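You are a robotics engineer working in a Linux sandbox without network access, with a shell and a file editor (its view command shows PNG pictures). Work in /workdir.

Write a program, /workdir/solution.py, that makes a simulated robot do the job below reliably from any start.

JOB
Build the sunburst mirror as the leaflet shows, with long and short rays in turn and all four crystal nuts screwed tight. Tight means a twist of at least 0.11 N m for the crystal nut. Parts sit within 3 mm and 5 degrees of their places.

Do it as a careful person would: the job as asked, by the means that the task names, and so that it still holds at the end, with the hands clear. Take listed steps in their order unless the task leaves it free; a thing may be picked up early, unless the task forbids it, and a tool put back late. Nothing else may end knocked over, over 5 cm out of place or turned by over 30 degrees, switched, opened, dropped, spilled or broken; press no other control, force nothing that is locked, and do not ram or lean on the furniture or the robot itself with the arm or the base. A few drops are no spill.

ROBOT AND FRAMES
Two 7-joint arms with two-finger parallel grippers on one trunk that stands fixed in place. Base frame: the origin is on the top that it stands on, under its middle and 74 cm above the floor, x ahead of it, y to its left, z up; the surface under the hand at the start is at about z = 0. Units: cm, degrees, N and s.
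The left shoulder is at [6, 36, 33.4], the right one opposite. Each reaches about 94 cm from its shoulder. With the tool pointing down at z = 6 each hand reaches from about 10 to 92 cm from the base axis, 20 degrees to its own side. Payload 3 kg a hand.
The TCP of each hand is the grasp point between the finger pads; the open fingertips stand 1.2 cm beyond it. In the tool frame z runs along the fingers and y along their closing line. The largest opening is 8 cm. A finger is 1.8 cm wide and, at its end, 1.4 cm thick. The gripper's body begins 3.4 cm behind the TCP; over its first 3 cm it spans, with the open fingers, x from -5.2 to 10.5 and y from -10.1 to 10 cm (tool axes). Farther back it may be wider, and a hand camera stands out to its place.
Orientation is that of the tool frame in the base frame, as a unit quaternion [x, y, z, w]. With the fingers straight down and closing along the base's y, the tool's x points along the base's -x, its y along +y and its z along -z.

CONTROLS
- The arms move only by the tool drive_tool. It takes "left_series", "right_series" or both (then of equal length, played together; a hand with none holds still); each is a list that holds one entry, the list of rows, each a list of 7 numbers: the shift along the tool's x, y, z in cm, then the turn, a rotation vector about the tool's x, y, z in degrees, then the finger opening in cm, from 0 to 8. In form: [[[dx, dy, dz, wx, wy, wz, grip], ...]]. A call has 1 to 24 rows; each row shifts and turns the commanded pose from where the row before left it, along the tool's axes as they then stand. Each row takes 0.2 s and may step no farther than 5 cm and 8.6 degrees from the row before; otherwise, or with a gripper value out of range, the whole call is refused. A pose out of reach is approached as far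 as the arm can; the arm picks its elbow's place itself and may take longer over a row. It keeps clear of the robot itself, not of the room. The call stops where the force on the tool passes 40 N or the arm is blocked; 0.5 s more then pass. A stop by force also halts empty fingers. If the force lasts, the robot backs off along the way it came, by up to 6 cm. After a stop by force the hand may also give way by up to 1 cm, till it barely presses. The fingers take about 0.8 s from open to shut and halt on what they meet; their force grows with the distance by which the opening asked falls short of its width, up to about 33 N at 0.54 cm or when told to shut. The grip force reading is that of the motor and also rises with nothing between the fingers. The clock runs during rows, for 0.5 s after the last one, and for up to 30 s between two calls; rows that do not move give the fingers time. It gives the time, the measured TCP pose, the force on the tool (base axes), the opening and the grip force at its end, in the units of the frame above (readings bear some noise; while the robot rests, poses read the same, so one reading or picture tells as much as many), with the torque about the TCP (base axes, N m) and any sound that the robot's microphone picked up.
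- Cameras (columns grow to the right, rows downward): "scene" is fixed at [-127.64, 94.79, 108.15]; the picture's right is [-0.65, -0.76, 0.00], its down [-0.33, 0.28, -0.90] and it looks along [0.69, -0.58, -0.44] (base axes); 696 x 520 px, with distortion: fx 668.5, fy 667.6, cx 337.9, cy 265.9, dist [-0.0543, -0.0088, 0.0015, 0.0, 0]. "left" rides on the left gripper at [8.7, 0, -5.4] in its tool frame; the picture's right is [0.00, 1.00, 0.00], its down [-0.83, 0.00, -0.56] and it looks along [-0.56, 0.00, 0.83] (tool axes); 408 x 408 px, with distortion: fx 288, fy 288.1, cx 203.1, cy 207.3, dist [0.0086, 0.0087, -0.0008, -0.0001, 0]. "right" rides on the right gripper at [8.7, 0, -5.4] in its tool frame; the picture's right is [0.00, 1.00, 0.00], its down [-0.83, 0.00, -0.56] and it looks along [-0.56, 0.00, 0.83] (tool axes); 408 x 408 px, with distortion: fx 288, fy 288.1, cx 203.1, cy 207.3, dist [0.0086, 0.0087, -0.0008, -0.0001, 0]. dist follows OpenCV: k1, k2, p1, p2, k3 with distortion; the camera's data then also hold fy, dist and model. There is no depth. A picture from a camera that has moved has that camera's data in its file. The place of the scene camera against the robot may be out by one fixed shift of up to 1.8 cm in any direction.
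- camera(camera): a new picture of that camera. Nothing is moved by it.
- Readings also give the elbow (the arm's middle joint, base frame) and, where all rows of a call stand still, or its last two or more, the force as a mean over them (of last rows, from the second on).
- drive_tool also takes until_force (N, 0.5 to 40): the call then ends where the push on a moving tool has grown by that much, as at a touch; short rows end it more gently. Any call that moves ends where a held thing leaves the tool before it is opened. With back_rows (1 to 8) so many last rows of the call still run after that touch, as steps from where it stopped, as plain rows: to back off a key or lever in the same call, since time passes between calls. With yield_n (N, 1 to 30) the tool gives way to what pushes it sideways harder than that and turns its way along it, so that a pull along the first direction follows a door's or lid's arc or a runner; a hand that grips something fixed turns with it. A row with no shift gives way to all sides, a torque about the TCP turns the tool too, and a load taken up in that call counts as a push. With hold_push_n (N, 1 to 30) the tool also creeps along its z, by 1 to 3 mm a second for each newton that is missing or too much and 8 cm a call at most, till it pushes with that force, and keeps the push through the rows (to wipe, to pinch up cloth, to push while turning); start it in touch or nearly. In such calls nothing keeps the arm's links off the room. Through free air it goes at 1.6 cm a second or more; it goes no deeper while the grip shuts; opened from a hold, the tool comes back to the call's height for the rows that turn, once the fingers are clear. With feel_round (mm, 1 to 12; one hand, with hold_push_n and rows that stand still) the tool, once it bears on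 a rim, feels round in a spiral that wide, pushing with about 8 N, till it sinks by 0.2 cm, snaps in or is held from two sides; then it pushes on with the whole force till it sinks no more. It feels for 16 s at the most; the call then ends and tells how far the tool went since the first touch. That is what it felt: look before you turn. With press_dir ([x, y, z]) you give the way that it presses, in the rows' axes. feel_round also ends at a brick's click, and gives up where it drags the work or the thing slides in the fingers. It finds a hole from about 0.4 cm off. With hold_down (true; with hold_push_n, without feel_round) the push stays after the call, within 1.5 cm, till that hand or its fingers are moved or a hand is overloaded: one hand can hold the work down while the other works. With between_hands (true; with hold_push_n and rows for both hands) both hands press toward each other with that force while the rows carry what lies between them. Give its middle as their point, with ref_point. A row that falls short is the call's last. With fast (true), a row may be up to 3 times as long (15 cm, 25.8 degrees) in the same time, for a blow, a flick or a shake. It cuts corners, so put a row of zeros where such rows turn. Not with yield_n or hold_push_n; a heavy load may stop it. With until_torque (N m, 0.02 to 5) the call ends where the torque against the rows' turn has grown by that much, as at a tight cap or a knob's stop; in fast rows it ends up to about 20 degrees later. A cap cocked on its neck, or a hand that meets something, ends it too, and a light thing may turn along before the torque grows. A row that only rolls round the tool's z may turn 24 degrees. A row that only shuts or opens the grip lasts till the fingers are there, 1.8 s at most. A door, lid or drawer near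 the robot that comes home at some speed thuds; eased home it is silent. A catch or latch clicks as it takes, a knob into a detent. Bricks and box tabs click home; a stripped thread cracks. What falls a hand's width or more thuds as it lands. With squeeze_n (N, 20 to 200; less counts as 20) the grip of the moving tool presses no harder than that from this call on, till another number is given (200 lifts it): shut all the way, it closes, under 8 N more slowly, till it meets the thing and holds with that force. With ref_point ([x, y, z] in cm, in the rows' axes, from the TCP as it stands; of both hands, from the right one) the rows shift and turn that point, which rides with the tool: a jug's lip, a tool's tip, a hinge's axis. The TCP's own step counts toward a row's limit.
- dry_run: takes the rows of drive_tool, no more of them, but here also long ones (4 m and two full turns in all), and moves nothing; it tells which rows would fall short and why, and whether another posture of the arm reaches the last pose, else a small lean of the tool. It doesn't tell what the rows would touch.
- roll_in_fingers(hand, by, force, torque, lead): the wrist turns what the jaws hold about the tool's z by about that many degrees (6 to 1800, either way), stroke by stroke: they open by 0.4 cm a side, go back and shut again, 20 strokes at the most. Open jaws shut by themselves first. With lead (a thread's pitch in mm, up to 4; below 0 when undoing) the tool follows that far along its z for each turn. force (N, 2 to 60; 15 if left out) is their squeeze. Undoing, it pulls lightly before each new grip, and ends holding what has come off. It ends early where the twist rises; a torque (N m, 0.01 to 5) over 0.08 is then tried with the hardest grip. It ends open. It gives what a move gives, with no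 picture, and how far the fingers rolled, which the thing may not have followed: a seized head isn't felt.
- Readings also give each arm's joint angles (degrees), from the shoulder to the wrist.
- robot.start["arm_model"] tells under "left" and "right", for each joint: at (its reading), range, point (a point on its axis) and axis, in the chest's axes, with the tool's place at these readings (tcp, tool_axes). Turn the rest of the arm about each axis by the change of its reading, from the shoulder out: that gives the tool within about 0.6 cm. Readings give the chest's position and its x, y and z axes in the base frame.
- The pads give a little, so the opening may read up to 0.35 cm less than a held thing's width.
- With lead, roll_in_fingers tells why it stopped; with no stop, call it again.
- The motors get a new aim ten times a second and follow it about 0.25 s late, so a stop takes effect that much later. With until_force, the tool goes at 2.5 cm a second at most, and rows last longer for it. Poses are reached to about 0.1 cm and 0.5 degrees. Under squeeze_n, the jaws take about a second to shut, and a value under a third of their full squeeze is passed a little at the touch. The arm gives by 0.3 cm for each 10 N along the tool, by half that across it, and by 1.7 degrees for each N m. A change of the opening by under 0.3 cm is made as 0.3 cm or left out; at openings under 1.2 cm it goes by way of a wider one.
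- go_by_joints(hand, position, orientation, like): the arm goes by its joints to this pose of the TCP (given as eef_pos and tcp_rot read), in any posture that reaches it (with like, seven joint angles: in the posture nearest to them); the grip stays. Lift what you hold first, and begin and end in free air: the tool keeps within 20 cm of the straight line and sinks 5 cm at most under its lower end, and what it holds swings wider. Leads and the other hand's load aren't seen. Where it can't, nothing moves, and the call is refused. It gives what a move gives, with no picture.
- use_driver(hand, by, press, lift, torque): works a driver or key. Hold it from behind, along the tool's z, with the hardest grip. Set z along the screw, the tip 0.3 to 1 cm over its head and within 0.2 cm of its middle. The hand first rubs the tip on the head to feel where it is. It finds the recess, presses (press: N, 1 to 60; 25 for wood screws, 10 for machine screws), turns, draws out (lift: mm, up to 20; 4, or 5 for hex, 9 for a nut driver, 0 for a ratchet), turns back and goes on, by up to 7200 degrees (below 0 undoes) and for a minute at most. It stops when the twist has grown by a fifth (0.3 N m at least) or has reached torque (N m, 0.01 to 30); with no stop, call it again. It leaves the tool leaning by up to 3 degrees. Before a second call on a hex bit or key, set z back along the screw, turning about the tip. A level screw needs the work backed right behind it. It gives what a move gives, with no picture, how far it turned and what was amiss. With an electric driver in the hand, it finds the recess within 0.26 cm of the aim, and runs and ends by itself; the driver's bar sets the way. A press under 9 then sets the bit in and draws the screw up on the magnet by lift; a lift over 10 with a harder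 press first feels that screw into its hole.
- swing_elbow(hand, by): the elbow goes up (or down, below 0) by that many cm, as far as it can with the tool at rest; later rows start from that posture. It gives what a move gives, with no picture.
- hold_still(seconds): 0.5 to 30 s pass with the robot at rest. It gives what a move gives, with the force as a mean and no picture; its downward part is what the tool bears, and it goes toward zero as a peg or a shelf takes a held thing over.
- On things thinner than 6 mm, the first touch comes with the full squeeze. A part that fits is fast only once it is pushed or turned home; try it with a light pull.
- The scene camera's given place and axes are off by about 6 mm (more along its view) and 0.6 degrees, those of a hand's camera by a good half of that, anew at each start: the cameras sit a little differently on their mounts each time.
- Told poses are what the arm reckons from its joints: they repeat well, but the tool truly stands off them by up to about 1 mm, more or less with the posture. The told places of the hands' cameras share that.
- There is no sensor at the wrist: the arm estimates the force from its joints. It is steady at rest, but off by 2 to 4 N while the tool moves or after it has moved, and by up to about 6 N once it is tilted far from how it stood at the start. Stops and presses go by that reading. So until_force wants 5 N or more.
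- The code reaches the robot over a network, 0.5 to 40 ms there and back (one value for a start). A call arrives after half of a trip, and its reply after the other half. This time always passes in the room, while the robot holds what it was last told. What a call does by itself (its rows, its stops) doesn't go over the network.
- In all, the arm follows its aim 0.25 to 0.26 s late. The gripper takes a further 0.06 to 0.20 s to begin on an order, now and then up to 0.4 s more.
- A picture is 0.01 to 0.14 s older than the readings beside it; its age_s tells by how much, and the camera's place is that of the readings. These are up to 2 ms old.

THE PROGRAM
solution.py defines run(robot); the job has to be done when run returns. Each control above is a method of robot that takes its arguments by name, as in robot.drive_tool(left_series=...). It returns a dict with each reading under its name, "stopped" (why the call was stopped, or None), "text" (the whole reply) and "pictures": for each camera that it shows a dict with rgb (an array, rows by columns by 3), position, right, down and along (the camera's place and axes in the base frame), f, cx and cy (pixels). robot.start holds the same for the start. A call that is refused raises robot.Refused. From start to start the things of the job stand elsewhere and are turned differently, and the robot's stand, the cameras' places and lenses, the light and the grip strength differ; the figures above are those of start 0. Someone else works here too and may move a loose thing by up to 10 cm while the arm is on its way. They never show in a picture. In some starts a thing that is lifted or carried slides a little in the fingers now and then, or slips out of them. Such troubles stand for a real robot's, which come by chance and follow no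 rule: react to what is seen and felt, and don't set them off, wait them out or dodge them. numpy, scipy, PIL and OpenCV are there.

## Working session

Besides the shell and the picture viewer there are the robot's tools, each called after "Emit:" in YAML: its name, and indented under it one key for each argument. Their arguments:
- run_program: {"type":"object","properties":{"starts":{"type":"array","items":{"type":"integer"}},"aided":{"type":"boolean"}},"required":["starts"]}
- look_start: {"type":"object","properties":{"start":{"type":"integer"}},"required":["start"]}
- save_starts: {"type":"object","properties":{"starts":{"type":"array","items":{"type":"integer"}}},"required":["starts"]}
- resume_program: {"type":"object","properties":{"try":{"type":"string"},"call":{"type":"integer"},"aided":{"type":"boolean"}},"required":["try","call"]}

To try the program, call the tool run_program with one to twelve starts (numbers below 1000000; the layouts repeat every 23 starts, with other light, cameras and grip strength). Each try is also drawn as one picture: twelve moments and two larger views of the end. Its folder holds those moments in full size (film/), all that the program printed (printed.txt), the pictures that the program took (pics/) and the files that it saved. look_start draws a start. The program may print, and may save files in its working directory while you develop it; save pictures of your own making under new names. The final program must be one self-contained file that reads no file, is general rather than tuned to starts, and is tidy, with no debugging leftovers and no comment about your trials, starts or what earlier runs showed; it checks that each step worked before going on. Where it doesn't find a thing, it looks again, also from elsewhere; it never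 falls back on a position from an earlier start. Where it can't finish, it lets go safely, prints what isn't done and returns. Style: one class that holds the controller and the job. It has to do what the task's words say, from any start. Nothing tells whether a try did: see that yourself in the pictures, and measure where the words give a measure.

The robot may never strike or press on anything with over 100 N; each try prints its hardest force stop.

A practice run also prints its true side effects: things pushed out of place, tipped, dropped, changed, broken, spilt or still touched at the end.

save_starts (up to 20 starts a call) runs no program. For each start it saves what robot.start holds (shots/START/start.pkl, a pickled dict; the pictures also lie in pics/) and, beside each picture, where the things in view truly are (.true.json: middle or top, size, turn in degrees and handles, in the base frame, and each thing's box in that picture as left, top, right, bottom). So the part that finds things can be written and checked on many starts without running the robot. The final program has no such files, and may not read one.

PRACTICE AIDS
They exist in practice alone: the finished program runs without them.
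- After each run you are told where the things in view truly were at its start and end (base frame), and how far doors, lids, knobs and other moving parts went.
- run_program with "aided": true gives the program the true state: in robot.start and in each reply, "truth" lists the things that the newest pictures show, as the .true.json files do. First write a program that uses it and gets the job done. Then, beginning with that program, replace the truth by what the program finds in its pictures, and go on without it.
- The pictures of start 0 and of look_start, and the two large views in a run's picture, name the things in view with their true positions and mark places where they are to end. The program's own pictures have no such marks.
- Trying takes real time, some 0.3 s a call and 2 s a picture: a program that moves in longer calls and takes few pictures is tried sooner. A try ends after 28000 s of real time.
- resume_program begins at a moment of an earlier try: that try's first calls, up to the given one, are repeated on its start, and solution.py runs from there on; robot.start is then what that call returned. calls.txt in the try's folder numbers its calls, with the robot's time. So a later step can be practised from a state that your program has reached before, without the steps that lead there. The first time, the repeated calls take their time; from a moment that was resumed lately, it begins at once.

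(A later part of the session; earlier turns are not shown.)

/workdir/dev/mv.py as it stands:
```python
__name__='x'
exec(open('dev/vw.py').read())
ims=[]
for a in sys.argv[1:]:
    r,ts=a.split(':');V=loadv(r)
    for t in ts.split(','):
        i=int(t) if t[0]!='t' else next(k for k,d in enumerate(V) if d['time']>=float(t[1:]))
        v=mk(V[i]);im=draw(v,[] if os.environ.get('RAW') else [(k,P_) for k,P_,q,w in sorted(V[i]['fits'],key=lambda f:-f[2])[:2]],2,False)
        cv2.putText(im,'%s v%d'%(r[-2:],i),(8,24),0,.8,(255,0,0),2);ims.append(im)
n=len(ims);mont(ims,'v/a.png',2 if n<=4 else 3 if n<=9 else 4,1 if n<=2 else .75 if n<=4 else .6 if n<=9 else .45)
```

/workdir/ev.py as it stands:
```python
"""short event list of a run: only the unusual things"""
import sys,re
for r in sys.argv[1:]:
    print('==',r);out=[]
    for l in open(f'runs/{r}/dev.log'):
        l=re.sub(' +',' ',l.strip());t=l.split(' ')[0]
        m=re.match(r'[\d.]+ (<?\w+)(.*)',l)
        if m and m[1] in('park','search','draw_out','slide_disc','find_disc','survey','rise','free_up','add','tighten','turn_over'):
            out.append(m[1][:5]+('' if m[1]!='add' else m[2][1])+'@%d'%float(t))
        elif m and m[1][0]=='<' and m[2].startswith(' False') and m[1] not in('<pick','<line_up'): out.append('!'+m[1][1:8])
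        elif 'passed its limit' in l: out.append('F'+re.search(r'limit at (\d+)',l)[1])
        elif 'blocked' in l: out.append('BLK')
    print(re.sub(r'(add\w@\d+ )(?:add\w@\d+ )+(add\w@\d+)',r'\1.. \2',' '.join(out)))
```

```bash
cd /workdir && for s in 204 205 207 211; do echo == $s; grep -n -i "force" runs/024_start$s/dev.log | grep -v until_force | cut -c1-260 | head -8; done; cat L.sh; cat dev/wrap.py
```

```text
== 204
186: 196.2   .123 drive 6 (22.94,82.95,2.17 y70.9 t4.2) w1.29 F [0.1, 1.1, 1.0] T -0.02 q [ 32 -25 132  44 -33] stopped in row 6 (left hand): the force on the tool changed by as much as was asked; the commanded pose now lies on the row's line, as far along as 
351: 335.2       .206 drive 12 (48.94,56.47,2.16 y-65.6 t0.8) w1.29 F [0.5, 1.0, -0.9] T 0.02 q [ 26   6 140  -8 -86] stopped in row 12 (left hand): the force on the tool changed by as much as was asked; the commanded pose now lies on the row's line, as far al
534: 461.0       .288 drive 12 (37.15,64.82,2.17 y174.3 t0.5) w1.29 F [-0.8, 1.5, 0.4] T 0.12 q [ 24 -17 147  37 104] stopped in row 12 (left hand): the force on the tool changed by as much as was asked; the commanded pose now lies on the row's line, as far al
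567: 492.0         .304 drive 7 (10.35,2.90,2.61 y-147.1 t10.0) w0.00 F [0.5, -0.2, 1.6] T 0.09 q [  20   39  164   40 -105] stopped in row 6 (left hand): the force on the tool changed by as much as was asked; the commanded pose now lies on the row's line, as 
568: 492.8         .305 drive 2 (10.37,2.90,2.68 y-147.1 t10.0) w0.04 F [0.4, 0.3, -0.8] T 0.02 q [  20   39  164   40 -105] stopped in row 2 (left hand): the force on the tool passed its limit at 47 N (the readings are from after the stop); the commanded pose
569: 493.3         .306 drive 8 (10.36,2.95,2.62 y-147.1 t10.0) w0.00 F [-1.2, 0.4, -0.8] T 0.07 q [  20   39  164   40 -105] stopped in row 1 (left hand): the force on the tool passed its limit at 45 N (the readings are from after the stop); the commanded pos
600: 517.2         .316 drive 7 (10.63,2.89,2.73 y-122.0 t19.9) w0.00 F [0.0, 0.9, 0.6] T 0.05 q [  16   -6  154  120 -152] stopped in row 6 (left hand): the force on the tool changed by as much as was asked; the commanded pose now lies on the row's line, as f
649: 549.1       .335 drive 12 (40.57,57.34,2.17 y-125.2 t0.6) w1.29 F [1.7, 1.6, 0.4] T 0.07 q [  22   13  150  -29 -136] stopped in row 12 (left hand): the force on the tool changed by as much as was asked; the commanded pose now lies on the row's line, as f
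== 205
319: 320.1       .190 drive 12 (37.80,-15.85,2.15 y-107.2 t0.2) w1.30 F [-0.1, -0.7, 0.5] T -0.26 q [ 44  25 110 -33 -27] stopped in row 12 (left hand): the force on the tool changed by as much as was asked; the commanded pose now lies on the row's line, as fa
441: 403.1       .246 drive 12 (32.09,-9.80,2.14 y-166.7 t0.2) w1.30 F [-0.2, -0.1, 1.5] T -0.28 q [ 37  32 127 -44 -76] stopped in row 12 (left hand): the force on the tool changed by as much as was asked; the commanded pose now lies on the row's line, as far
467: 416.6         .256 drive 7 (10.92,1.19,2.69 y-146.5 t19.9) w0.00 F [-1.0, 1.9, -1.3] T -0.25 q [  30   55  161   43 -118] stopped in row 6 (left hand): the force on the tool passed its limit at 40 N (the readings are from after the stop); the commanded po
469: 419.5         .258 drive 8 (13.61,1.88,2.69 y-146.6 t20.0) w0.00 F [-0.2, 0.6, -1.2] T -0.23 q [  28   54  161   41 -120] stopped in row 4 (left hand): the force on the tool passed its limit at 48 N (the readings are from after the stop); the commanded po
497: 441.7         .270 drive 7 (13.35,2.46,2.58 y-37.5 t9.9) w0.00 F [-0.4, 1.0, 0.6] T 0.0 q [ 16   5 158  20  21] stopped in row 5 (left hand): the force on the tool changed by as much as was asked; the commanded pose now lies on the row's line, as far alon
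647: 551.4       .335 drive 12 (34.41,-1.71,2.10 y133.3 t0.4) w1.30 F [-0.1, 0.2, 0.3] T -0.12 q [  33   32  136  -49 -139] stopped in row 12 (left hand): the force on the tool changed by as much as was asked; the commanded pose now lies on the row's line, as 
688: 575.2       .351 drive 12 (42.09,-15.95,2.11 y-77.2 t1.1) w1.30 F [0.1, 0.3, 1.4] T -0.1 q [ 43 -10 105  11 -29] stopped in row 12 (left hand): the force on the tool changed by as much as was asked; the commanded pose now lies on the row's line, as far al
875: 693.1         .430 drive 7 (20.50,33.09,2.71 y1.0 t41.9) w0.00 F [0.3, 1.2, 1.2] T -0.33 q [ 12   1 169   8   0] stopped in row 6 (left hand): the force on the tool changed by as much as was asked; the commanded pose now lies on the row's line, as far alo
== 207
412: 378.2       .232 drive 12 (35.87,-2.40,2.13 y-14.6 t0.5) w1.32 F [-1.4, 0.8, 2.0] T -0.05 q [ 25   8 144 -18  77] stopped in row 12 (right hand): the force on the tool changed by as much as was asked; the commanded pose now lies on the row's line, as far 
511: 452.2       .279 drive 12 (19.78,1.90,2.18 y164.8 t0.3) w1.32 F [0.3, 0.9, 1.2] T 0.06 q [ 31  42 146 -66 -47] stopped in row 12 (right hand): the force on the tool changed by as much as was asked; the commanded pose now lies on the row's line, as far alo
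588: 509.7       .315 drive 12 (22.06,-6.21,2.25 y-134.1 t0.4) w1.32 F [0.3, 0.7, 2.1] T -0.04 q [  27   43  156  -77 -109] stopped in row 12 (right hand): the force on the tool changed by as much as was asked; the commanded pose now lies on the row's line, as
637: 547.4       .338 drive 12 (29.97,7.77,2.09 y74.7 t0.6) w1.32 F [-1.8, 0.3, 1.4] T 0.02 q [ 29  10 134 -16  -1] stopped in row 12 (right hand): the force on the tool changed by as much as was asked; the commanded pose now lies on the row's line, as far alo
686: 581.7       .361 drive 12 (35.89,1.97,2.03 y14.9 t0.8) w1.32 F [-0.6, 0.4, 1.6] T 0.02 q [ 27   3 138  -3  39] stopped in row 12 (right hand): the force on the tool changed by as much as was asked; the commanded pose now lies on the row's line, as far alo
735: 615.6       .384 drive 12 (33.73,-6.07,2.09 y-45.0 t0.5) w1.32 F [0.1, 0.9, 0.4] T 0.04 q [ 21   6 152 -13 102] stopped in row 12 (right hand): the force on the tool changed by as much as was asked; the commanded pose now lies on the row's line, as far al
784: 653.2       .407 drive 13 (21.97,5.65,2.12 y134.6 t0.5) w1.32 F [-0.4, 1.0, 1.3] T 0.16 q [ 31  33 141 -53 -27] stopped in row 13 (right hand): the force on the tool changed by as much as was asked; the commanded pose now lies on the row's line, as far al
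835: 694.5       .432 drive 12 (19.81,-2.38,2.30 y-164.3 t12.0) w1.31 F [-0.3, 0.9, 0.5] T -0.04 q [ 25  39 152 -95 -50] stopped in row 12 (right hand): the force on the tool changed by as much as was asked; the commanded pose now lies on the row's line, as fa
== 211
165: 160.7   .108 drive 5 (38.69,-45.32,1.57 y8.9 t0.6) w1.32 F [1.4, -0.7, 0.9] T -0.09 q [ 19  -4 160  41 -56] stopped in row 5 (right hand): the force on the tool changed by as much as was asked; the commanded pose now lies on the row's line, as far along a
266: 259.4       .165 drive 12 (53.22,2.90,2.08 y42.1 t0.0) w1.32 F [0.8, 1.6, 0.7] T 0.1 q [ 40   0 111  -1  -2] stopped in row 12 (right hand): the force on the tool changed by as much as was asked; the commanded pose now lies on the row's line, as far along
355: 314.1       .203 drive 13 (45.34,5.60,2.33 y101.2 t12.7) w1.32 F [1.1, 0.2, 1.7] T -0.17 q [ 42  29 112 -44 -23] stopped in row 13 (right hand): the force on the tool changed by as much as was asked; the commanded pose now lies on the row's line, as far a
545: 432.0       .288 drive 12 (40.71,-8.08,2.11 y-138.5 t0.5) w1.32 F [0.6, 0.8, 1.4] T 0.06 q [  38   47  139  -66 -137] stopped in row 12 (right hand): the force on the tool changed by as much as was asked; the commanded pose now lies on the row's line, as 
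594: 469.2       .311 drive 13 (49.65,5.28,2.08 y71.8 t0.1) w1.32 F [1.3, 0.7, 1.1] T -0.06 q [ 39  -1 114   1 -29] stopped in row 13 (right hand): the force on the tool changed by as much as was asked; the commanded pose now lies on the row's line, as far alo
660: 505.6       .341 drive 11 (55.38,-0.95,3.27 y11.3 t1.5) w1.32 F [0.5, 1.4, 1.9] T 0.04 q [ 38 -10 112  14  15] stopped in row 6 (right hand): the force on the tool changed by as much as was asked; the commanded pose now lies on the row's line, as far alon
709: 542.7       .364 drive 12 (41.39,3.59,2.12 y131.6 t0.8) w1.32 F [0.4, 0.1, 0.2] T 0.02 q [ 34  20 127 -32 -61] stopped in row 12 (right hand): the force on the tool changed by as much as was asked; the commanded pose now lies on the row's line, as far alo
757: 576.5       .386 drive 12 (52.38,-8.97,2.07 y-49.3 t0.5) w1.32 F [1.5, 0.2, -0.8] T 0.01 q [ 33  14 127 -20  93] stopped in row 12 (right hand): the force on the tool changed by as much as was asked; the commanded pose now lies on the row's line, as far a
#!/bin/bash
# L.sh RUN t0 t1 [width]
sed -E 's/ +/ /g; s/-0\. /0 /g; s/ 0\. / 0 /g' runs/$1/dev.log | awk -v a=$2 -v b=$3 '$1+0>=a&&$1+0<=b' | cut -c1-${4:-190}


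# ================= development wrapper =================
import pickle, time, traceback, os
np.set_printoptions(precision=2, suppress=True, linewidth=200)
LOG = open('dev.log', 'w'); VIEWS = []; JOB = [None]; DEPTH = [0]
def say(*a):
    j = JOB[0]
    print('%6.1f' % j.reading['time'], '  ' * DEPTH[0] + ' '.join(str(x) for x in a), file=LOG, flush=True)
def P(T): return '(%.2f,%.2f,%.2f y%.1f t%.1f)' % (*T[:3, 3], yaw_of(T), tilt_of(T))
def S(x):
    if isinstance(x, np.ndarray) and x.shape == (4, 4): return P(x)
    if isinstance(x, SimpleNamespace): return '%s%s' % (x.kind, P(x.pose)) if hasattr(x, 'kind') else 'v%s' % getattr(x, 'number', '?')
    if isinstance(x, np.ndarray) and x.size > 20: return 'arr'
    if isinstance(x, (list, tuple)): return '[' + ' '.join(map(S, x[:8])) + ']'
    return str(x)
def trace(name):
    f = getattr(SunburstBuilder, name)
    def g(self, *a, **k):
        say(name, *map(S, a)); DEPTH[0] += 1; t = time.process_time()
        try: r = f(self, *a, **k)
        finally: DEPTH[0] -= 1
        t = time.process_time() - t
        if r is not None and r is not True or t > 9: say('<' + name, S(r), 'cpu%.0f' % t)
        return r
    setattr(SunburstBuilder, name, g)
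for n in TRACED:
    if hasattr(SunburstBuilder, n): trace(n)
_call = SunburstBuilder.call
def call(self, control, **k):
    _call(self, control, **k); r = self.reading; s = self.side; JOB[0].calls += 1
    note = r['stopped'] or ''
    if control not in ('drive_tool', 'go_by_joints', 'hold_still', 'swing_elbow') or 'out of reach' in r['text'] or k.get('feel_round'):
        note += ' | ' + ' '.join(l for l in r['text'].split('\n') if not l.startswith(('left_', 'right_', 'chest', 'head', 'time', 'right joints', 'left joints')))
    say('.%d %s' % (JOB[0].calls, control[:5]), len(k[s + '_series'][0]) if control == 'drive_tool' else '', P(self.hand), 'w%.2f' % self.width, 'F', r[s + '_force'], 'T', r[s + '_wrist_torque'][2], 'q', np.round(r[s + '_joint angles']).astype(int)[[1, 2, 3, 4, 6]], note)
SunburstBuilder.call = call
_look = SunburstBuilder.look
def look(self):
    v = _look(self); v.number = len(VIEWS); JOB[0].calls += 1
    VIEWS.append(dict(pic=PIC[0]['pictures'][self.side], hand=v.hand, opening=v.opening, mount=self.mount, tone=self.tone, fits=[], truth=PIC[0].get('truth'), time=self.reading['time'],
                      held=self.held and SimpleNamespace(**vars(self.held)), disc=self.disc and self.disc.pose, fitted=[SimpleNamespace(**vars(p)) for p in self.fitted], loose=[SimpleNamespace(**vars(p)) for p in self.loose]))
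    say('look v%d' % v.number, )
    return v
SunburstBuilder.look = look
_fit = fit_edges
def fit_edges(views, kind, start, *a, **k):
    f = _fit(views, kind, start, *a, **k); who = sys._getframe(1).f_code.co_name
    if who not in ('fit_rough', 'calibrate') or sys._getframe(2).f_code.co_name in ('<genexpr>', 'calibrate_close') and (who == 'calibrate' or a[0][5] == 8):
        say('fit', kind, 'q%.2f n%d' % (f.quality, f.count), 'd', offset(start, f.pose), P(f.pose), '' if f.mount is None else offset(np.eye(4), f.mount))
        for v in views: VIEWS[v.number]['fits'].append((kind, f.pose, f.quality, who))
    return f
import sys
PIC = [None]
def checkpoint(job, name):
    state = {k: v for k, v in vars(job).items() if k not in ('robot', 'reading') and not callable(v)}
    pickle.dump(state, open('state_%s_%d.pkl' % (name, job.calls), 'wb')); say('CHECKPOINT', name, job.calls)
def run(robot):
    class Proxy:
        def __getattr__(s, n): return getattr(robot, n)
        def camera(s, **k): PIC[0] = robot.camera(**k); return PIC[0]
    job = SunburstBuilder.__new__(SunburstBuilder)
    if RESUME:
        vars(job).update(pickle.loads(RESUME)); job.robot = Proxy(); job.reading = robot.start
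    else:
        job.__init__(Proxy()); job.calls = 0
    JOB[0] = job
    try: main(job)
    except Exception:
        say(traceback.format_exc()); print(traceback.format_exc().strip().split('\n')[-1][:120])
    finally:
        print('t', job.reading['time'], 'fitted', len(job.fitted), 'cpu %.0f' % time.process_time())
        pickle.dump(VIEWS, open('views.pkl', 'wb'))
        if job.ground is not None: checkpoint(job, 'end')
```

```bash
cd /workdir && for s in 204 205 207 211; do echo == $s; grep -n "passed its limit" runs/024_start$s/dev.log | sed -E 's/ +/ /g' | cut -c1-200 | head -8; done; ./L.sh 024_start204 484 540 150 | grep -v " fit "
```

```text
== 204
568: 492.8 .305 drive 2 (10.37,2.90,2.68 y-147.1 t10.0) w0.04 F [0.4, 0.3, -0.8] T 0.02 q [ 20 39 164 40 -105] stopped in row 2 (left hand): the force on the tool passed its limit at 47 N (the reading
569: 493.3 .306 drive 8 (10.36,2.95,2.62 y-147.1 t10.0) w0.00 F [-1.2, 0.4, -0.8] T 0.07 q [ 20 39 164 40 -105] stopped in row 1 (left hand): the force on the tool passed its limit at 45 N (the readin
== 205
467: 416.6 .256 drive 7 (10.92,1.19,2.69 y-146.5 t19.9) w0.00 F [-1.0, 1.9, -1.3] T -0.25 q [ 30 55 161 43 -118] stopped in row 6 (left hand): the force on the tool passed its limit at 40 N (the readi
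469: 419.5 .258 drive 8 (13.61,1.88,2.69 y-146.6 t20.0) w0.00 F [-0.2, 0.6, -1.2] T -0.23 q [ 28 54 161 41 -120] stopped in row 4 (left hand): the force on the tool passed its limit at 48 N (the readi
910: 722.2 .444 drive 11 (28.48,44.90,2.71 y28.5 t31.6) w0.01 F [-0.6, 0.6, -0.2] T -0.3 q [ 14 -15 161 12 -4] stopped in row 5 (left hand): the force on the tool passed its limit at 40 N (the reading
== 207
868: 722.0 .448 drive 7 (43.35,-31.07,2.66 y28.5 t19.9) w0.00 F [-1.3, -0.2, 0.2] T 0.17 q [ -42 120 153 120 -109] stopped in row 5 (right hand): the force on the tool passed its limit at 40 N (the re
== 211
841: 642.9 .427 drive 9 (36.14,-53.21,2.58 y-10.4 t9.3) w0.15 F [-2.3, 3.2, 15.0] T 0.07 q [ 16 -4 157 -6 -13] stopped in row 7 (right hand): the force on the tool passed its limit at 76 N (the readin
 484.2 .300 drive 2 (13.54,0.74,30.96 y-77.9 t27.1) w0.00 F [0.8, 1.3, -0.5] T 0.01 q [-14 3 135 0 0] 
 487.4 .301 drive 13 (11.07,3.65,8.12 y-147.1 t10.0) w0.00 F [-0.5, 0.1, -1.0] T 0.17 q [ 1 -9 167 52 -111] 
 487.4 recognise long ray(11.51,5.61,0.00 y-105.9 t0.0)
 487.4 look v73
 487.4 <recognise True cpu0
 490.3 .303 drive 4 (10.30,2.85,3.50 y-147.1 t10.1) w0.00 F [-0.5, 2.4, -0.5] T 0.23 q [ 18 40 164 41 -105] 
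 492.0 .304 drive 7 (10.35,2.90,2.61 y-147.1 t10.0) w0.00 F [0.5, -0.2, 1.6] T 0.09 q [ 20 39 164 40 -105] stopped in row 6 (left hand): the force on 
 492.8 .305 drive 2 (10.37,2.90,2.68 y-147.1 t10.0) w0.04 F [0.4, 0.3, -0.8] T 0.02 q [ 20 39 164 40 -105] stopped in row 2 (left hand): the force on 
 493.3 .306 drive 8 (10.36,2.95,2.62 y-147.1 t10.0) w0.00 F [-1.2, 0.4, -0.8] T 0.07 q [ 20 39 164 40 -105] stopped in row 1 (left hand): the force on
 494.6 .307 drive 3 (10.33,2.99,8.61 y-147.1 t10.0) w0.00 F [0.2, 0.4, -1.6] T 0.11 q [ 1 48 167 47 -105] 
 494.6 search (11.56,5.53,0.00 y-105.9 t0.0)
 494.6 search_around (11.56,5.53,0.00 y-105.9 t0.0)
 499.0 .308 drive 19 (12.45,0.50,21.98 y-79.6 t25.2) w0.00 F [0.3, 0.8, -0.1] T 0.05 q [ -8 20 143 2 -2] 
 500.8 .309 drive 2 (12.45,0.49,21.97 y-79.6 t25.2) w7.98 F [0.3, 0.8, -0.2] T 0.04 q [ -8 20 143 2 -2] 
 500.8 look v74
 500.8 <pick False cpu8
 500.8 add long ray
 500.8 pick long ray(11.49,5.53,0.00 y-106.0 t0.0)
 500.8 turn_to (11.49,5.53,0.00 y-106.0 t0.0)
 503.1 .311 drive 2 (12.45,0.49,21.98 y-79.6 t25.2) w2.36 F [0.3, 0.7, -0.1] T 0.05 q [ -8 20 143 2 -2] 
 503.1 free_up long ray(11.49,5.53,0.00 y-106.0 t0.0)
 503.1 draw_out long ray(11.49,5.53,0.00 y-106.0 t0.0) (10.62,2.95,2.24 y-122.0 t20.0) (6.76,1.81,0.00 y0.0 t0.0)
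 511.1 .312 drive 2 (12.45,0.49,21.98 y-79.6 t25.2) w0.00 F [0.3, 0.9, -0.2] T 0.04 q [ -8 20 143 2 -2] 
 514.0 .313 drive 10 (11.75,4.67,7.84 y-122.0 t20.2) w0.00 F [1.0, 2.0, -1.7] T 0.2 q [ 2 1 163 103 -136] 
 514.0 recognise long ray(11.49,5.53,0.00 y-106.0 t0.0)
 514.0 look v75
 514.0 <recognise True cpu0
 515.5 .315 drive 4 (10.52,2.93,3.53 y-122.5 t20.2) w0.00 F [0.4, 0.2, -0.6] T 0.12 q [ 14 -6 155 118 -151] 
 517.2 .316 drive 7 (10.63,2.89,2.73 y-122.0 t19.9) w0.00 F [0.0, 0.9, 0.6] T 0.05 q [ 16 -6 154 120 -152] stopped in row 6 (left hand): the force on 
 518.2 .317 drive 2 (10.64,2.90,2.73 y-122.0 t19.9) w0.00 F [-0.5, 1.0, 4.1] T 0.05 q [ 16 -6 154 120 -152] 
 521.7 .318 drive 8 (17.32,4.66,2.72 y-122.2 t19.9) w0.00 F [-2.9, -0.4, 13.2] T 0.12 q [ 16 -11 156 108 -152] 
 522.8 .319 drive 3 (17.43,4.70,8.23 y-122.0 t19.9) w0.00 F [0.3, 1.5, -0.9] T 0.05 q [ 2 -10 163 86 -131] 
 522.8 search (18.20,7.24,0.00 y-106.2 t0.0)
 522.8 search_around (18.20,7.24,0.00 y-106.2 t0.0)
 525.6 .320 drive 10 (20.09,2.58,22.03 y-67.0 t24.9) w0.00 F [-0.7, 2.3, -1.1] T -0.12 q [ -8 14 142 2 -1] 
 527.3 .321 drive 2 (20.09,2.58,22.03 y-67.0 t24.9) w8.02 F [-0.8, 2.3, -1.0] T -0.13 q [ -8 14 142 2 -1] 
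 527.3 look v76
 527.3 <pick False cpu8
 527.3 add long ray
 527.3 pick long ray(18.19,7.27,0.00 y-105.9 t0.0)
 527.3 turn_to (18.19,7.27,0.00 y-105.9 t0.0)
 529.7 .323 drive 2 (20.09,2.57,22.03 y-67.0 t24.9) w2.36 F [-0.8, 2.3, -1.0] T -0.13 q [ -8 14 142 2 -1] 
 531.9 .324 drive 8 (17.34,4.40,7.52 y-106.1 t0.0) w2.36 F [-0.1, 0.8, 1.4] T 0.19 q [ 3 15 167 -4 -33] 
 531.9 recognise long ray(18.19,7.27,0.00 y-105.9 t0.0)
 531.9 look v77
 531.9 <recognise True cpu0
 531.9 close_on long ray(18.16,7.26,0.00 y-105.8 t0.0) (17.33,4.32,1.50 y-105.8 t0.0)
 533.0 .326 drive 2 (17.31,4.33,3.66 y-105.5 t0.0) w2.36 F [-0.7, 1.6, -0.4] T 0.07 q [ 13 4 164 -19 -22] 
 534.9 .327 drive 7 (17.33,4.32,1.52 y-105.5 t0.0) w2.36 F [-0.6, 0.1, 0.8] T 0.07 q [ 18 -1 163 -20 -20] 
 536.0 .328 drive 2 (17.33,4.32,1.53 y-106.1 t0.0) w1.29 F [-0.6, 0.7, -0.1] T 0.07 q [ 18 -1 163 -21 -20] 
 537.0 .329 drive 2 (17.34,4.32,2.52 y-106.1 t0.0) w1.29 F [0.2, 1.2, -2.3] T -0.08 q [ 16 1 164 -20 -21] 
 537.0 put_in
```

```bash
cd /workdir && ./L.sh 024_start211 630 650 330 | grep -v " fit "; echo; ./L.sh 024_start205 410 421 230 | grep -v " fit "; echo;  ./L.sh 024_start205 714 724 230 | grep -v " fit "; echo; ./L.sh 024_start207 714 726 230 | grep -v " fit "
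```

```text
 633.5 .421 drive 2 (38.18,-52.13,30.99 y-26.6 t27.2) w0.00 F [1.5, 0.6, -0.7] T -0.08 q [-14 -1 135 0 0] 
 635.7 .422 drive 8 (41.30,-55.84,8.05 y-10.4 t9.9) w0.00 F [0.6, 1.8, 0.2] T 0.1 q [ 11 -3 149 -5 -14] 
 635.7 recognise short ray(40.89,-53.46,0.00 y-90.2 t0.0)
 635.7 look v104
 635.7 <recognise True cpu0
 637.2 .424 drive 4 (40.56,-55.75,3.41 y-10.4 t9.8) w0.00 F [1.5, 2.3, -0.4] T 0.09 q [ 18 -3 149 -5 -14] 
 639.0 .425 drive 7 (40.69,-55.78,2.58 y-10.4 t9.8) w0.00 F [1.5, 1.3, 0.9] T 0.08 q [ 20 -3 148 -5 -14] stopped in row 7 (right hand): the force on the tool changed by as much as was asked; the commanded pose now lies on the row's line, as far along as the tool got
 639.9 .426 drive 2 (40.71,-55.78,2.58 y-10.4 t9.7) w0.00 F [0.3, 1.8, 3.9] T 0.09 q [ 20 -3 148 -5 -14] 
 642.9 .427 drive 9 (36.14,-53.21,2.58 y-10.4 t9.3) w0.15 F [-2.3, 3.2, 15.0] T 0.07 q [ 16 -4 157 -6 -13] stopped in row 7 (right hand): the force on the tool passed its limit at 76 N (the readings are from after the stop); the commanded pose is now the measured one
 644.0 .428 drive 3 (36.14,-53.17,8.56 y-10.5 t9.3) w0.00 F [0.8, -0.8, 0.3] T -0.14 q [ 3 -5 160 -6 -13] 
 644.0 search (36.82,-51.03,0.00 y-90.3 t0.0)
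 644.0 search_around (36.82,-51.03,0.00 y-90.3 t0.0)
 645.6 .429 drive 5 (41.31,-53.21,22.02 y-26.1 t24.9) w0.00 F [-0.6, 1.4, -0.9] T -0.2 q [ -3 -3 137 0 0] 
 647.3 .430 drive 2 (41.30,-53.21,22.01 y-26.1 t24.9) w7.97 F [-0.6, 1.5, -0.9] T -0.2 q [ -3 -3 137 0 0] 
 647.3 look v105
 647.3 <pick False cpu4
 647.3 add short ray
 647.3 pick short ray(36.79,-51.08,0.00 y-90.4 t0.0)
 647.3 turn_to (36.79,-51.08,0.00 y-90.4 t0.0)
 649.6 .432 drive 2 (41.30,-53.21,22.01 y-26.1 t24.9) w2.42 F [-0.7, 1.4, -0.9] T -0.19 q [ -3 -3 137 0 0] 

 411.5 .252 drive 2 (32.06,-9.76,7.14 y-166.7 t0.2) w0.00 F [0.3, 0.5, -1.5] T -0.1 q [ 25 17 131 -16 -95] 
 413.5 .253 drive 7 (12.62,2.43,7.88 y-146.8 t19.9) w0.00 F [1.2, 0.1, -2.1] T -0.34 q [ 12 76 165 52 -121] 
 413.5 recognise long ray(11.55,3.78,0.00 y-99.7 t0.0)
 413.5 look v62
 413.5 <recognise True cpu0
 415.0 .255 drive 4 (10.92,1.09,3.55 y-146.5 t20.1) w0.00 F [-0.4, 0.2, 1.0] T -0.04 q [ 28 57 162 44 -117] 
 416.6 .256 drive 7 (10.92,1.19,2.69 y-146.5 t19.9) w0.00 F [-1.0, 1.9, -1.3] T -0.25 q [ 30 55 161 43 -118] stopped in row 6 (left hand): the force on the tool passed its limit at 40 N (the readings are from after the stop); the 
 417.6 .257 drive 2 (10.97,1.17,2.66 y-146.5 t19.9) w0.00 F [-1.6, 2.2, 8.9] T -0.09 q [ 30 55 161 43 -118] 
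 419.5 .258 drive 8 (13.61,1.88,2.69 y-146.6 t20.0) w0.00 F [-0.2, 0.6, -1.2] T -0.23 q [ 28 54 161 41 -120] stopped in row 4 (left hand): the force on the tool passed its limit at 48 N (the readings are from after the stop); the 
 420.7 .259 drive 3 (13.60,1.84,8.70 y-146.5 t19.9) w0.00 F [1.2, -0.4, -1.7] T -0.29 q [ 10 80 164 50 -120] 
 420.7 search (14.35,4.39,0.00 y-99.5 t0.0)
 420.7 search_around (14.35,4.39,0.00 y-99.5 t0.0)
 420.7 rise

 715.4 .439 drive 5 (26.90,46.43,7.38 y27.9 t32.1) w0.00 F [0.6, 0.2, -0.8] T -0.47 q [ 2 -20 164 2 -1] 
 715.4 recognise short ray(25.50,43.08,0.00 y123.7 t0.0)
 715.4 look v107
 715.4 <recognise True cpu0
 717.0 .441 drive 4 (24.18,44.96,3.63 y28.5 t32.1) w0.00 F [2.5, 0.7, -0.2] T -0.35 q [ 9 -18 167 8 -4] 
 718.7 .442 drive 7 (24.18,44.99,2.73 y28.5 t31.7) w0.00 F [0.7, 0.2, 0.8] T -0.3 q [ 11 -17 167 10 -6] stopped in row 6 (left hand): the force on the tool changed by as much as was asked; the commanded pose now lies on the row's 
 719.7 .443 drive 2 (24.23,45.03,2.71 y28.5 t31.7) w0.00 F [-0.3, 2.2, 16.7] T -0.3 q [ 11 -17 167 10 -6] 
 722.2 .444 drive 11 (28.48,44.90,2.71 y28.5 t31.6) w0.01 F [-0.6, 0.6, -0.2] T -0.3 q [ 14 -15 161 12 -4] stopped in row 5 (left hand): the force on the tool passed its limit at 40 N (the readings are from after the stop); the co
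 723.4 .445 drive 3 (28.41,44.93,8.72 y28.5 t31.6) w0.00 F [0.0, 2.1, -2.3] T -0.34 q [ -1 -18 163 4 2] 
 723.4 search (29.87,43.05,0.00 y123.8 t0.0)
 723.4 search_around (29.87,43.05,0.00 y123.8 t0.0)

 714.7 .444 drive 2 (41.92,-33.72,30.95 y3.4 t27.1) w0.00 F [0.7, 3.8, 0.4] T 0.13 q [-14 0 135 0 0] 
 718.9 .445 drive 8 (41.69,-32.14,7.89 y28.0 t19.9) w0.00 F [-1.1, -0.1, -0.3] T -0.08 q [ -29 106 160 110 -106] 
 718.9 recognise short ray(43.31,-33.69,0.00 y96.6 t0.0)
 718.9 look v108
 718.9 <recognise True cpu0
 720.4 .447 drive 4 (43.33,-31.09,3.57 y28.4 t20.4) w0.00 F [-0.7, -0.7, 1.8] T 0.09 q [ -40 118 154 119 -109] 
 722.0 .448 drive 7 (43.35,-31.07,2.66 y28.5 t19.9) w0.00 F [-1.3, -0.2, 0.2] T 0.17 q [ -42 120 153 120 -109] stopped in row 5 (right hand): the force on the tool passed its limit at 40 N (the readings are from after the stop); t
 722.9 .449 drive 2 (43.30,-31.09,2.66 y28.4 t19.8) w0.00 F [-2.1, 0.1, 4.7] T 0.12 q [ -42 120 153 120 -109] 
```

```bash
cd /workdir && grep -h -A12 "draw_out" runs/02[014]_start*/dev.log | grep -E "w0\.[01]" | sed -E 's/ +/ /g' | awk '{print}' | grep -E "stopped" | sed -E 's/T [-0-9.]+ q \[[^]]*\]//; s/\((left|right) hand\): the force on the tool//; s/; the commanded.*//; s/\(the readings.*//' | cut -c1-170 | head -70
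```

```text
 465.9 .293 drive 7 (40.39,-13.83,2.64 y13.3 t10.0) w0.00 F [-0.2, 1.1, 0.9]  stopped in row 5  passed its limit at 40 N 
 197.7 .122 drive 7 (41.31,-11.99,2.54 y35.3 t9.9) w0.00 F [-0.7, -0.3, -1.6]  stopped in row 6  changed by as much as was asked
 192.8 .124 drive 7 (27.21,-0.55,2.58 y-80.4 t10.0) w0.00 F [0.0, 4.1, 5.5]  stopped in row 6  changed by as much as was asked
 598.9 .373 drive 7 (18.80,33.23,2.67 y-16.1 t50.0) w0.00 F [-0.2, 0.1, 1.3]  stopped in row 6  changed by as much as was asked
 514.8 .309 drive 7 (10.29,3.08,3.12 y-146.9 t10.1) w0.00 F [-0.3, 1.0, 1.1]  stopped in row 3 (left hand): the arm was blocked (arm near the robot's body)
 548.4 .327 drive 7 (10.61,3.09,2.66 y-122.5 t20.3) w0.00 F [-0.4, -0.4, 1.9]  stopped in row 6  changed by as much as was asked
 574.9 .351 drive 7 (18.90,33.23,2.69 y-15.5 t50.0) w0.00 F [-2.1, -2.9, -1.0]  stopped in row 6  changed by as much as was asked
 604.7 .363 drive 7 (22.23,21.14,2.72 y-41.2 t32.1) w0.00 F [-3.0, -3.4, 9.4]  stopped in row 6  changed by as much as was asked
 228.1 .142 drive 6 (41.21,-11.71,2.55 y15.7 t10.2) w0.00 F [0.1, 1.2, -0.9]  stopped in row 6  changed by as much as was asked
 492.0 .304 drive 7 (10.35,2.90,2.61 y-147.1 t10.0) w0.00 F [0.5, -0.2, 1.6]  stopped in row 6  changed by as much as was asked
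 492.8 .305 drive 2 (10.37,2.90,2.68 y-147.1 t10.0) w0.04 F [0.4, 0.3, -0.8]  stopped in row 2  passed its limit at 47 N 
 517.2 .316 drive 7 (10.63,2.89,2.73 y-122.0 t19.9) w0.00 F [0.0, 0.9, 0.6]  stopped in row 6  changed by as much as was asked
 416.6 .256 drive 7 (10.92,1.19,2.69 y-146.5 t19.9) w0.00 F [-1.0, 1.9, -1.3]  stopped in row 6  passed its limit at 40 N 
 441.7 .270 drive 7 (13.35,2.46,2.58 y-37.5 t9.9) w0.00 F [-0.4, 1.0, 0.6]  stopped in row 5  changed by as much as was asked
 693.1 .430 drive 7 (20.50,33.09,2.71 y1.0 t41.9) w0.00 F [0.3, 1.2, 1.2]  stopped in row 6  changed by as much as was asked
 718.7 .442 drive 7 (24.18,44.99,2.73 y28.5 t31.7) w0.00 F [0.7, 0.2, 0.8]  stopped in row 6  changed by as much as was asked
 795.6 .489 drive 7 (40.46,47.28,2.55 y19.7 t9.9) w0.00 F [1.2, 0.3, 0.4]  stopped in row 6  changed by as much as was asked
 722.0 .448 drive 7 (43.35,-31.07,2.66 y28.5 t19.9) w0.00 F [-1.3, -0.2, 0.2]  stopped in row 5  passed its limit at 40 N 
 639.0 .425 drive 7 (40.69,-55.78,2.58 y-10.4 t9.8) w0.00 F [1.5, 1.3, 0.9]  stopped in row 7  changed by as much as was asked
```

```bash
cd /workdir; python ev.py 024_start206 | cut -c200-; python ev.py 024_start207 | cut -c200-;  ./L.sh 024_start206 835 890 170 | grep -v " fit "
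```

```text
dl@361 rise@361 park@380 addl@388 addl@413 rise@413 park@433 addl@442 .. adds@492 rise@492 adds@527 rise@527 adds@561 adds@584 rise@584 park@603 adds@611 adds@644 rise@644 addm@702 rise@702 searc@720 addm@733 rise@733 addb@770 addn@793 rise@793 searc@819 addn@823 searc@828 !recogni addn@842 free_@848 !free_up searc@848 addn@860 free_@867 !free_up searc@867 addn@880 free_@887 !free_up rise@887

3 addl@455 rise@455 park@480 addl@489 adds@512 rise@512 adds@550 rise@550 adds@584 rise@584 adds@618 rise@618 adds@655 rise@655 adds@697 rise@697 free_@710 draw_@710 F40 searc@727 rise@727 adds@735 addm@770 rise@770 addb@810 addn@829 rise@829 !turn_nu addn@1000 rise@1000 searc@1030 addn@1033 searc@1054 addn@1066 searc@1083 addn@1093 !close_o searc@1106 addn@1116 !close_o searc@1129 addn@1139 searc@1149 !recogni addn@1162 searc@1170 !recogni addn@1183 searc@1192 !search_ find_@1203 rise@1211 !recogni addn@1283 !close_o searc@1300 addn@1310 rise@1310 !close_o searc@1331 addn@1341 searc@1349 !recogni addn@1356 rise@1356 !turn_nu addn@1542 rise@1542 !turn_nu addn@1727 searc@1730 !recogni addn@1736 searc@1740 !recogni addn@1752 free_@1759 !free_up searc@1759 addn@1770 free_@1777 !free_up rise@1777
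 836.1 .532 drive 6 (45.73,-60.85,22.01 y7.7 t25.0) w8.00 F [-0.5, 2.4, -0.4] T 0.22 q [ 7 5 126 -16 -26] 
 837.1 .533 drive 2 (45.74,-60.83,21.99 y7.7 t25.0) w8.00 F [-0.5, 2.4, -0.3] T 0.22 q [ 7 5 126 -16 -26] 
 837.1 look v134
 841.3 .535 drive 11 (45.47,-46.34,22.06 y-54.9 t24.8) w8.00 F [-0.4, 1.3, 0.6] T -0.02 q [ -3 7 138 15 26] 
 842.2 .536 drive 2 (45.47,-46.37,22.05 y-54.8 t24.8) w8.00 F [-0.4, 1.3, 0.6] T -0.03 q [ -3 7 138 15 26] 
 842.2 look v135
 842.2 take_strays [v133 v134 v135] (44.42,-52.59,0.00 y36.2 t0.0)
 842.2 <recognise False cpu8
 842.2 <pick False cpu8
 842.2 add nut
 842.2 pick lying nut(44.46,-52.64,0.16 y-169.0 t0.1)
 842.2 turn_to (44.46,-52.64,0.16 y-169.0 t0.1)
 848.3 .538 drive 2 (45.47,-46.37,22.05 y-54.8 t24.8) w3.21 F [-0.4, 1.4, 0.6] T -0.02 q [ -3 7 138 15 26] 
 848.3 free_up lying nut(44.46,-52.64,0.16 y-169.0 t0.1)
 848.3 <free_up False cpu0
 848.3 dismiss lying nut(44.46,-52.64,0.16 y-169.0 t0.1)
 848.3 search (44.46,-52.64,0.16 y-169.0 t0.1)
 848.3 search_around (44.46,-52.64,0.16 y-169.0 t0.1)
 850.0 .539 drive 5 (49.16,-54.65,21.94 y-23.3 t25.0) w3.21 F [-2.0, 3.8, 0.5] T 0.13 q [ 10 5 121 -1 0] 
 851.5 .540 drive 2 (49.16,-54.64,21.95 y-23.2 t25.1) w7.96 F [-2.0, 3.7, 0.5] T 0.14 q [ 10 5 121 -1 0] 
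 851.5 look v136
 854.6 .542 drive 6 (45.76,-60.82,21.97 y8.1 t25.1) w7.96 F [0.0, 3.3, -0.8] T 0.15 q [ 7 4 126 -15 -27] 
 855.6 .543 drive 2 (45.77,-60.81,21.98 y8.1 t25.1) w7.96 F [0.0, 3.3, -0.8] T 0.15 q [ 7 4 126 -15 -27] 
 855.6 look v137
 859.5 .545 drive 11 (45.55,-46.46,21.99 y-55.0 t24.9) w7.96 F [-2.4, 0.1, 0.6] T -0.1 q [ -3 5 138 15 26] 
 860.5 .546 drive 2 (45.55,-46.48,21.98 y-55.0 t25.0) w7.96 F [-2.3, 0.1, 0.6] T -0.09 q [ -3 5 138 15 26] 
 860.5 look v138
 860.5 take_strays [v136 v137 v138] (44.46,-52.64,0.16 y-169.0 t0.1)
 860.5 <pick False cpu8
 860.5 add nut
 860.5 pick lying nut(44.47,-52.65,0.15 y-169.4 t0.2)
 860.5 turn_to (44.47,-52.65,0.15 y-169.4 t0.2)
 867.6 .548 drive 2 (45.55,-46.48,21.98 y-55.0 t24.9) w3.19 F [-2.3, 0.1, 0.5] T -0.1 q [ -3 5 138 15 26] 
 867.6 free_up lying nut(44.47,-52.65,0.15 y-169.4 t0.2)
 867.6 <free_up False cpu0
 867.6 dismiss lying nut(44.47,-52.65,0.15 y-169.4 t0.2)
 867.6 search (44.47,-52.65,0.15 y-169.4 t0.2)
 867.6 search_around (44.47,-52.65,0.15 y-169.4 t0.2)
 869.3 .549 drive 5 (49.10,-54.64,22.02 y-23.4 t25.2) w3.19 F [-1.4, 1.8, -0.5] T 0.03 q [ 10 10 121 -2 1] 
 871.0 .550 drive 2 (49.10,-54.64,22.02 y-23.4 t25.2) w8.00 F [-1.4, 1.7, -0.4] T 0.03 q [ 10 10 121 -2 1] 
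 871.0 look v139
 874.2 .552 drive 6 (45.72,-60.85,21.96 y8.1 t25.0) w8.00 F [0.2, 2.6, -0.3] T 0.21 q [ 7 8 126 -16 -26] 
 875.2 .553 drive 2 (45.74,-60.82,21.96 y8.1 t25.0) w8.00 F [0.2, 2.6, -0.3] T 0.21 q [ 7 8 126 -16 -26] 
 875.2 look v140
 879.4 .555 drive 11 (45.54,-46.51,22.00 y-54.6 t24.6) w8.00 F [-1.3, 1.0, 0.7] T -0.07 q [ -3 10 138 15 26] 
 880.3 .556 drive 2 (45.54,-46.52,21.99 y-54.7 t24.7) w8.00 F [-1.3, 1.0, 0.6] T -0.08 q [ -3 10 138 15 25] 
 880.3 look v141
 880.3 take_strays [v139 v140 v141] (44.47,-52.65,0.15 y-169.4 t0.2)
 880.3 <pick False cpu8
 880.3 add nut
 880.3 pick lying nut(44.45,-52.65,0.17 y-168.9 t0.1)
 880.3 turn_to (44.45,-52.65,0.17 y-168.9 t0.1)
 887.0 .558 drive 2 (45.54,-46.52,22.00 y-54.7 t24.7) w3.17 F [-1.4, 1.1, 0.6] T -0.08 q [ -3 10 138 15 25] 
 887.0 free_up lying nut(44.45,-52.65,0.17 y-168.9 t0.1)
 887.0 <free_up False cpu0
 887.0 CHECKPOINT last 558
 887.0 rise
 889.1 .559 drive 7 (49.47,-47.61,32.99 y-14.9 t19.9) w3.17 F [-1.4, 2.6, 0.1] T 0.18 q [ -4 11 122 1 -1] 
 889.1 Traceback (most recent call last):
 889.1 CHECKPOINT end 559
```

```bash
cd /workdir && ./L.sh 024_start206 793 835 150 | grep -v " fit " | head -60; python dev/mv.py 024_start206:133,134,135,t819
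```

```text
 793.7 .506 drive 4 (45.56,10.03,9.24 y18.1 t0.4) w1.46 F [1.9, 1.2, 0.3] T -0.07 q [ 31 10 114 -8 37] 
 793.7 check_seated bezel(47.84,3.49,3.95 y-41.4 t0.1)
 793.7 look v128
 793.7 add nut
 793.7 pick nut(20.00,-65.60,0.00 y28.7 t0.0)
 793.7 turn_to (20.00,-65.60,0.00 y28.7 t0.0)
 793.7 rise
 797.0 .508 drive 9 (35.29,-1.86,32.99 y49.2 t19.9) w1.46 F [-0.8, 1.4, -0.4] T -0.02 q [ -5 18 122 1 -1] 
 798.5 .509 drive 2 (35.30,-1.86,32.98 y49.2 t19.9) w8.00 F [-0.8, 1.4, -0.5] T -0.01 q [ -5 18 121 1 -1] 
 801.1 .510 go_by (41.68,-40.70,30.97 y-7.5 t27.1) w8.00 F [0.2, 3.1, 0.0] T 0.11 q [-14 -1 135 0 0] 
 804.2 .511 go_by (21.38,-68.58,31.01 y-64.7 t27.1) w8.00 F [0.0, 1.8, 1.4] T 0.04 q [-14 -3 135 -1 1] 
 805.2 .512 hold_ (21.38,-68.58,31.01 y-64.7 t27.1) w8.00 F [-0.1, 1.8, 1.3] T 0.04 q [-14 -3 135 -1 1] 
 805.2 look v129
 806.6 .514 drive 2 (21.38,-68.57,31.01 y-64.7 t27.1) w3.44 F [0.0, 1.8, 1.2] T 0.04 q [-14 -3 135 -1 1] 
 808.5 .515 drive 6 (20.06,-65.55,8.91 y-83.8 t0.3) w3.44 F [-1.3, 0.6, 2.7] T 0.1 q [ -2 -3 169 -1 20] 
 808.5 recognise nut(20.00,-65.60,0.00 y28.7 t0.0)
 808.5 look v130
 808.5 <recognise True cpu1
 808.5 close_on nut(20.15,-65.62,0.00 y35.3 t0.0) (20.15,-65.62,2.90 y-77.2 t0.0)
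 810.0 .517 drive 2 (20.11,-65.63,5.11 y-76.9 t0.4) w3.44 F [-2.0, 2.6, 0.7] T -0.03 q [ 8 1 167 1 12] 
 811.9 .518 drive 7 (20.23,-65.65,2.85 y-77.7 t0.2) w3.44 F [-1.1, 1.7, 0.3] T -0.03 q [ 14 -1 166 1 13] 
 813.2 .519 drive 2 (20.22,-65.65,2.85 y-77.7 t0.2) w2.05 F [-1.2, 1.7, 0.3] T -0.03 q [ 14 -1 166 1 13] 
 814.2 .520 drive 2 (20.23,-65.65,3.86 y-77.7 t0.2) w2.05 F [-2.4, 1.4, 0.3] T -0.03 q [ 12 -1 166 1 13] 
 814.2 put_in
 818.5 .521 drive 24 (39.79,-48.17,3.96 y-31.1 t0.3) w0.00 F [-1.8, -0.5, -0.3] T -0.07 q [ 14 4 161 -11 19] stopped in row 17 (right hand): the held 
 819.8 .522 drive 4 (39.72,-48.17,7.94 y-31.2 t0.3) w0.00 F [1.5, 2.6, 1.8] T -0.13 q [ 4 10 163 -4 14] 
 819.8 search (39.75,-48.15,1.11 y81.4 t0.3)
 819.8 search_around (39.75,-48.15,1.11 y81.4 t0.3)
 821.4 .523 drive 5 (44.49,-49.86,21.99 y-19.8 t24.8) w0.00 F [-2.5, 2.7, -1.0] T -0.04 q [ 0 11 134 0 0] 
 823.1 .524 drive 2 (44.48,-49.86,22.00 y-19.8 t24.8) w8.00 F [-2.4, 3.0, -0.5] T 0.01 q [ 0 11 134 0 0] 
 823.1 look v131
 823.1 add nut
 823.1 pick nut(44.42,-52.59,0.00 y36.2 t0.0)
 823.1 turn_to (44.42,-52.59,0.00 y36.2 t0.0)
 826.4 .526 drive 2 (44.49,-49.86,22.00 y-19.8 t24.8) w3.38 F [-2.4, 3.0, -0.5] T 0.01 q [ 0 11 134 0 0] 
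 828.6 .527 drive 8 (44.40,-52.51,8.91 y13.9 t0.3) w3.38 F [0.2, 1.6, 2.9] T 0.09 q [ 9 10 152 -5 -34] 
 828.6 recognise nut(44.42,-52.59,0.00 y36.2 t0.0)
 828.6 look v132
 828.6 dismiss nut(44.42,-52.59,0.00 y36.2 t0.0)
 828.6 search (44.42,-52.59,0.00 y36.2 t0.0)
 828.6 search_around (44.42,-52.59,0.00 y36.2 t0.0)
 831.5 .529 drive 8 (48.94,-54.62,22.01 y-23.0 t24.9) w3.38 F [-1.5, 1.9, 0.6] T 0.12 q [ 9 6 122 0 0] 
 833.0 .530 drive 2 (48.94,-54.62,22.00 y-23.0 t24.9) w8.00 F [-1.5, 1.9, 0.6] T 0.11 q [ 9 6 122 0 0] 
 833.0 look v133
```

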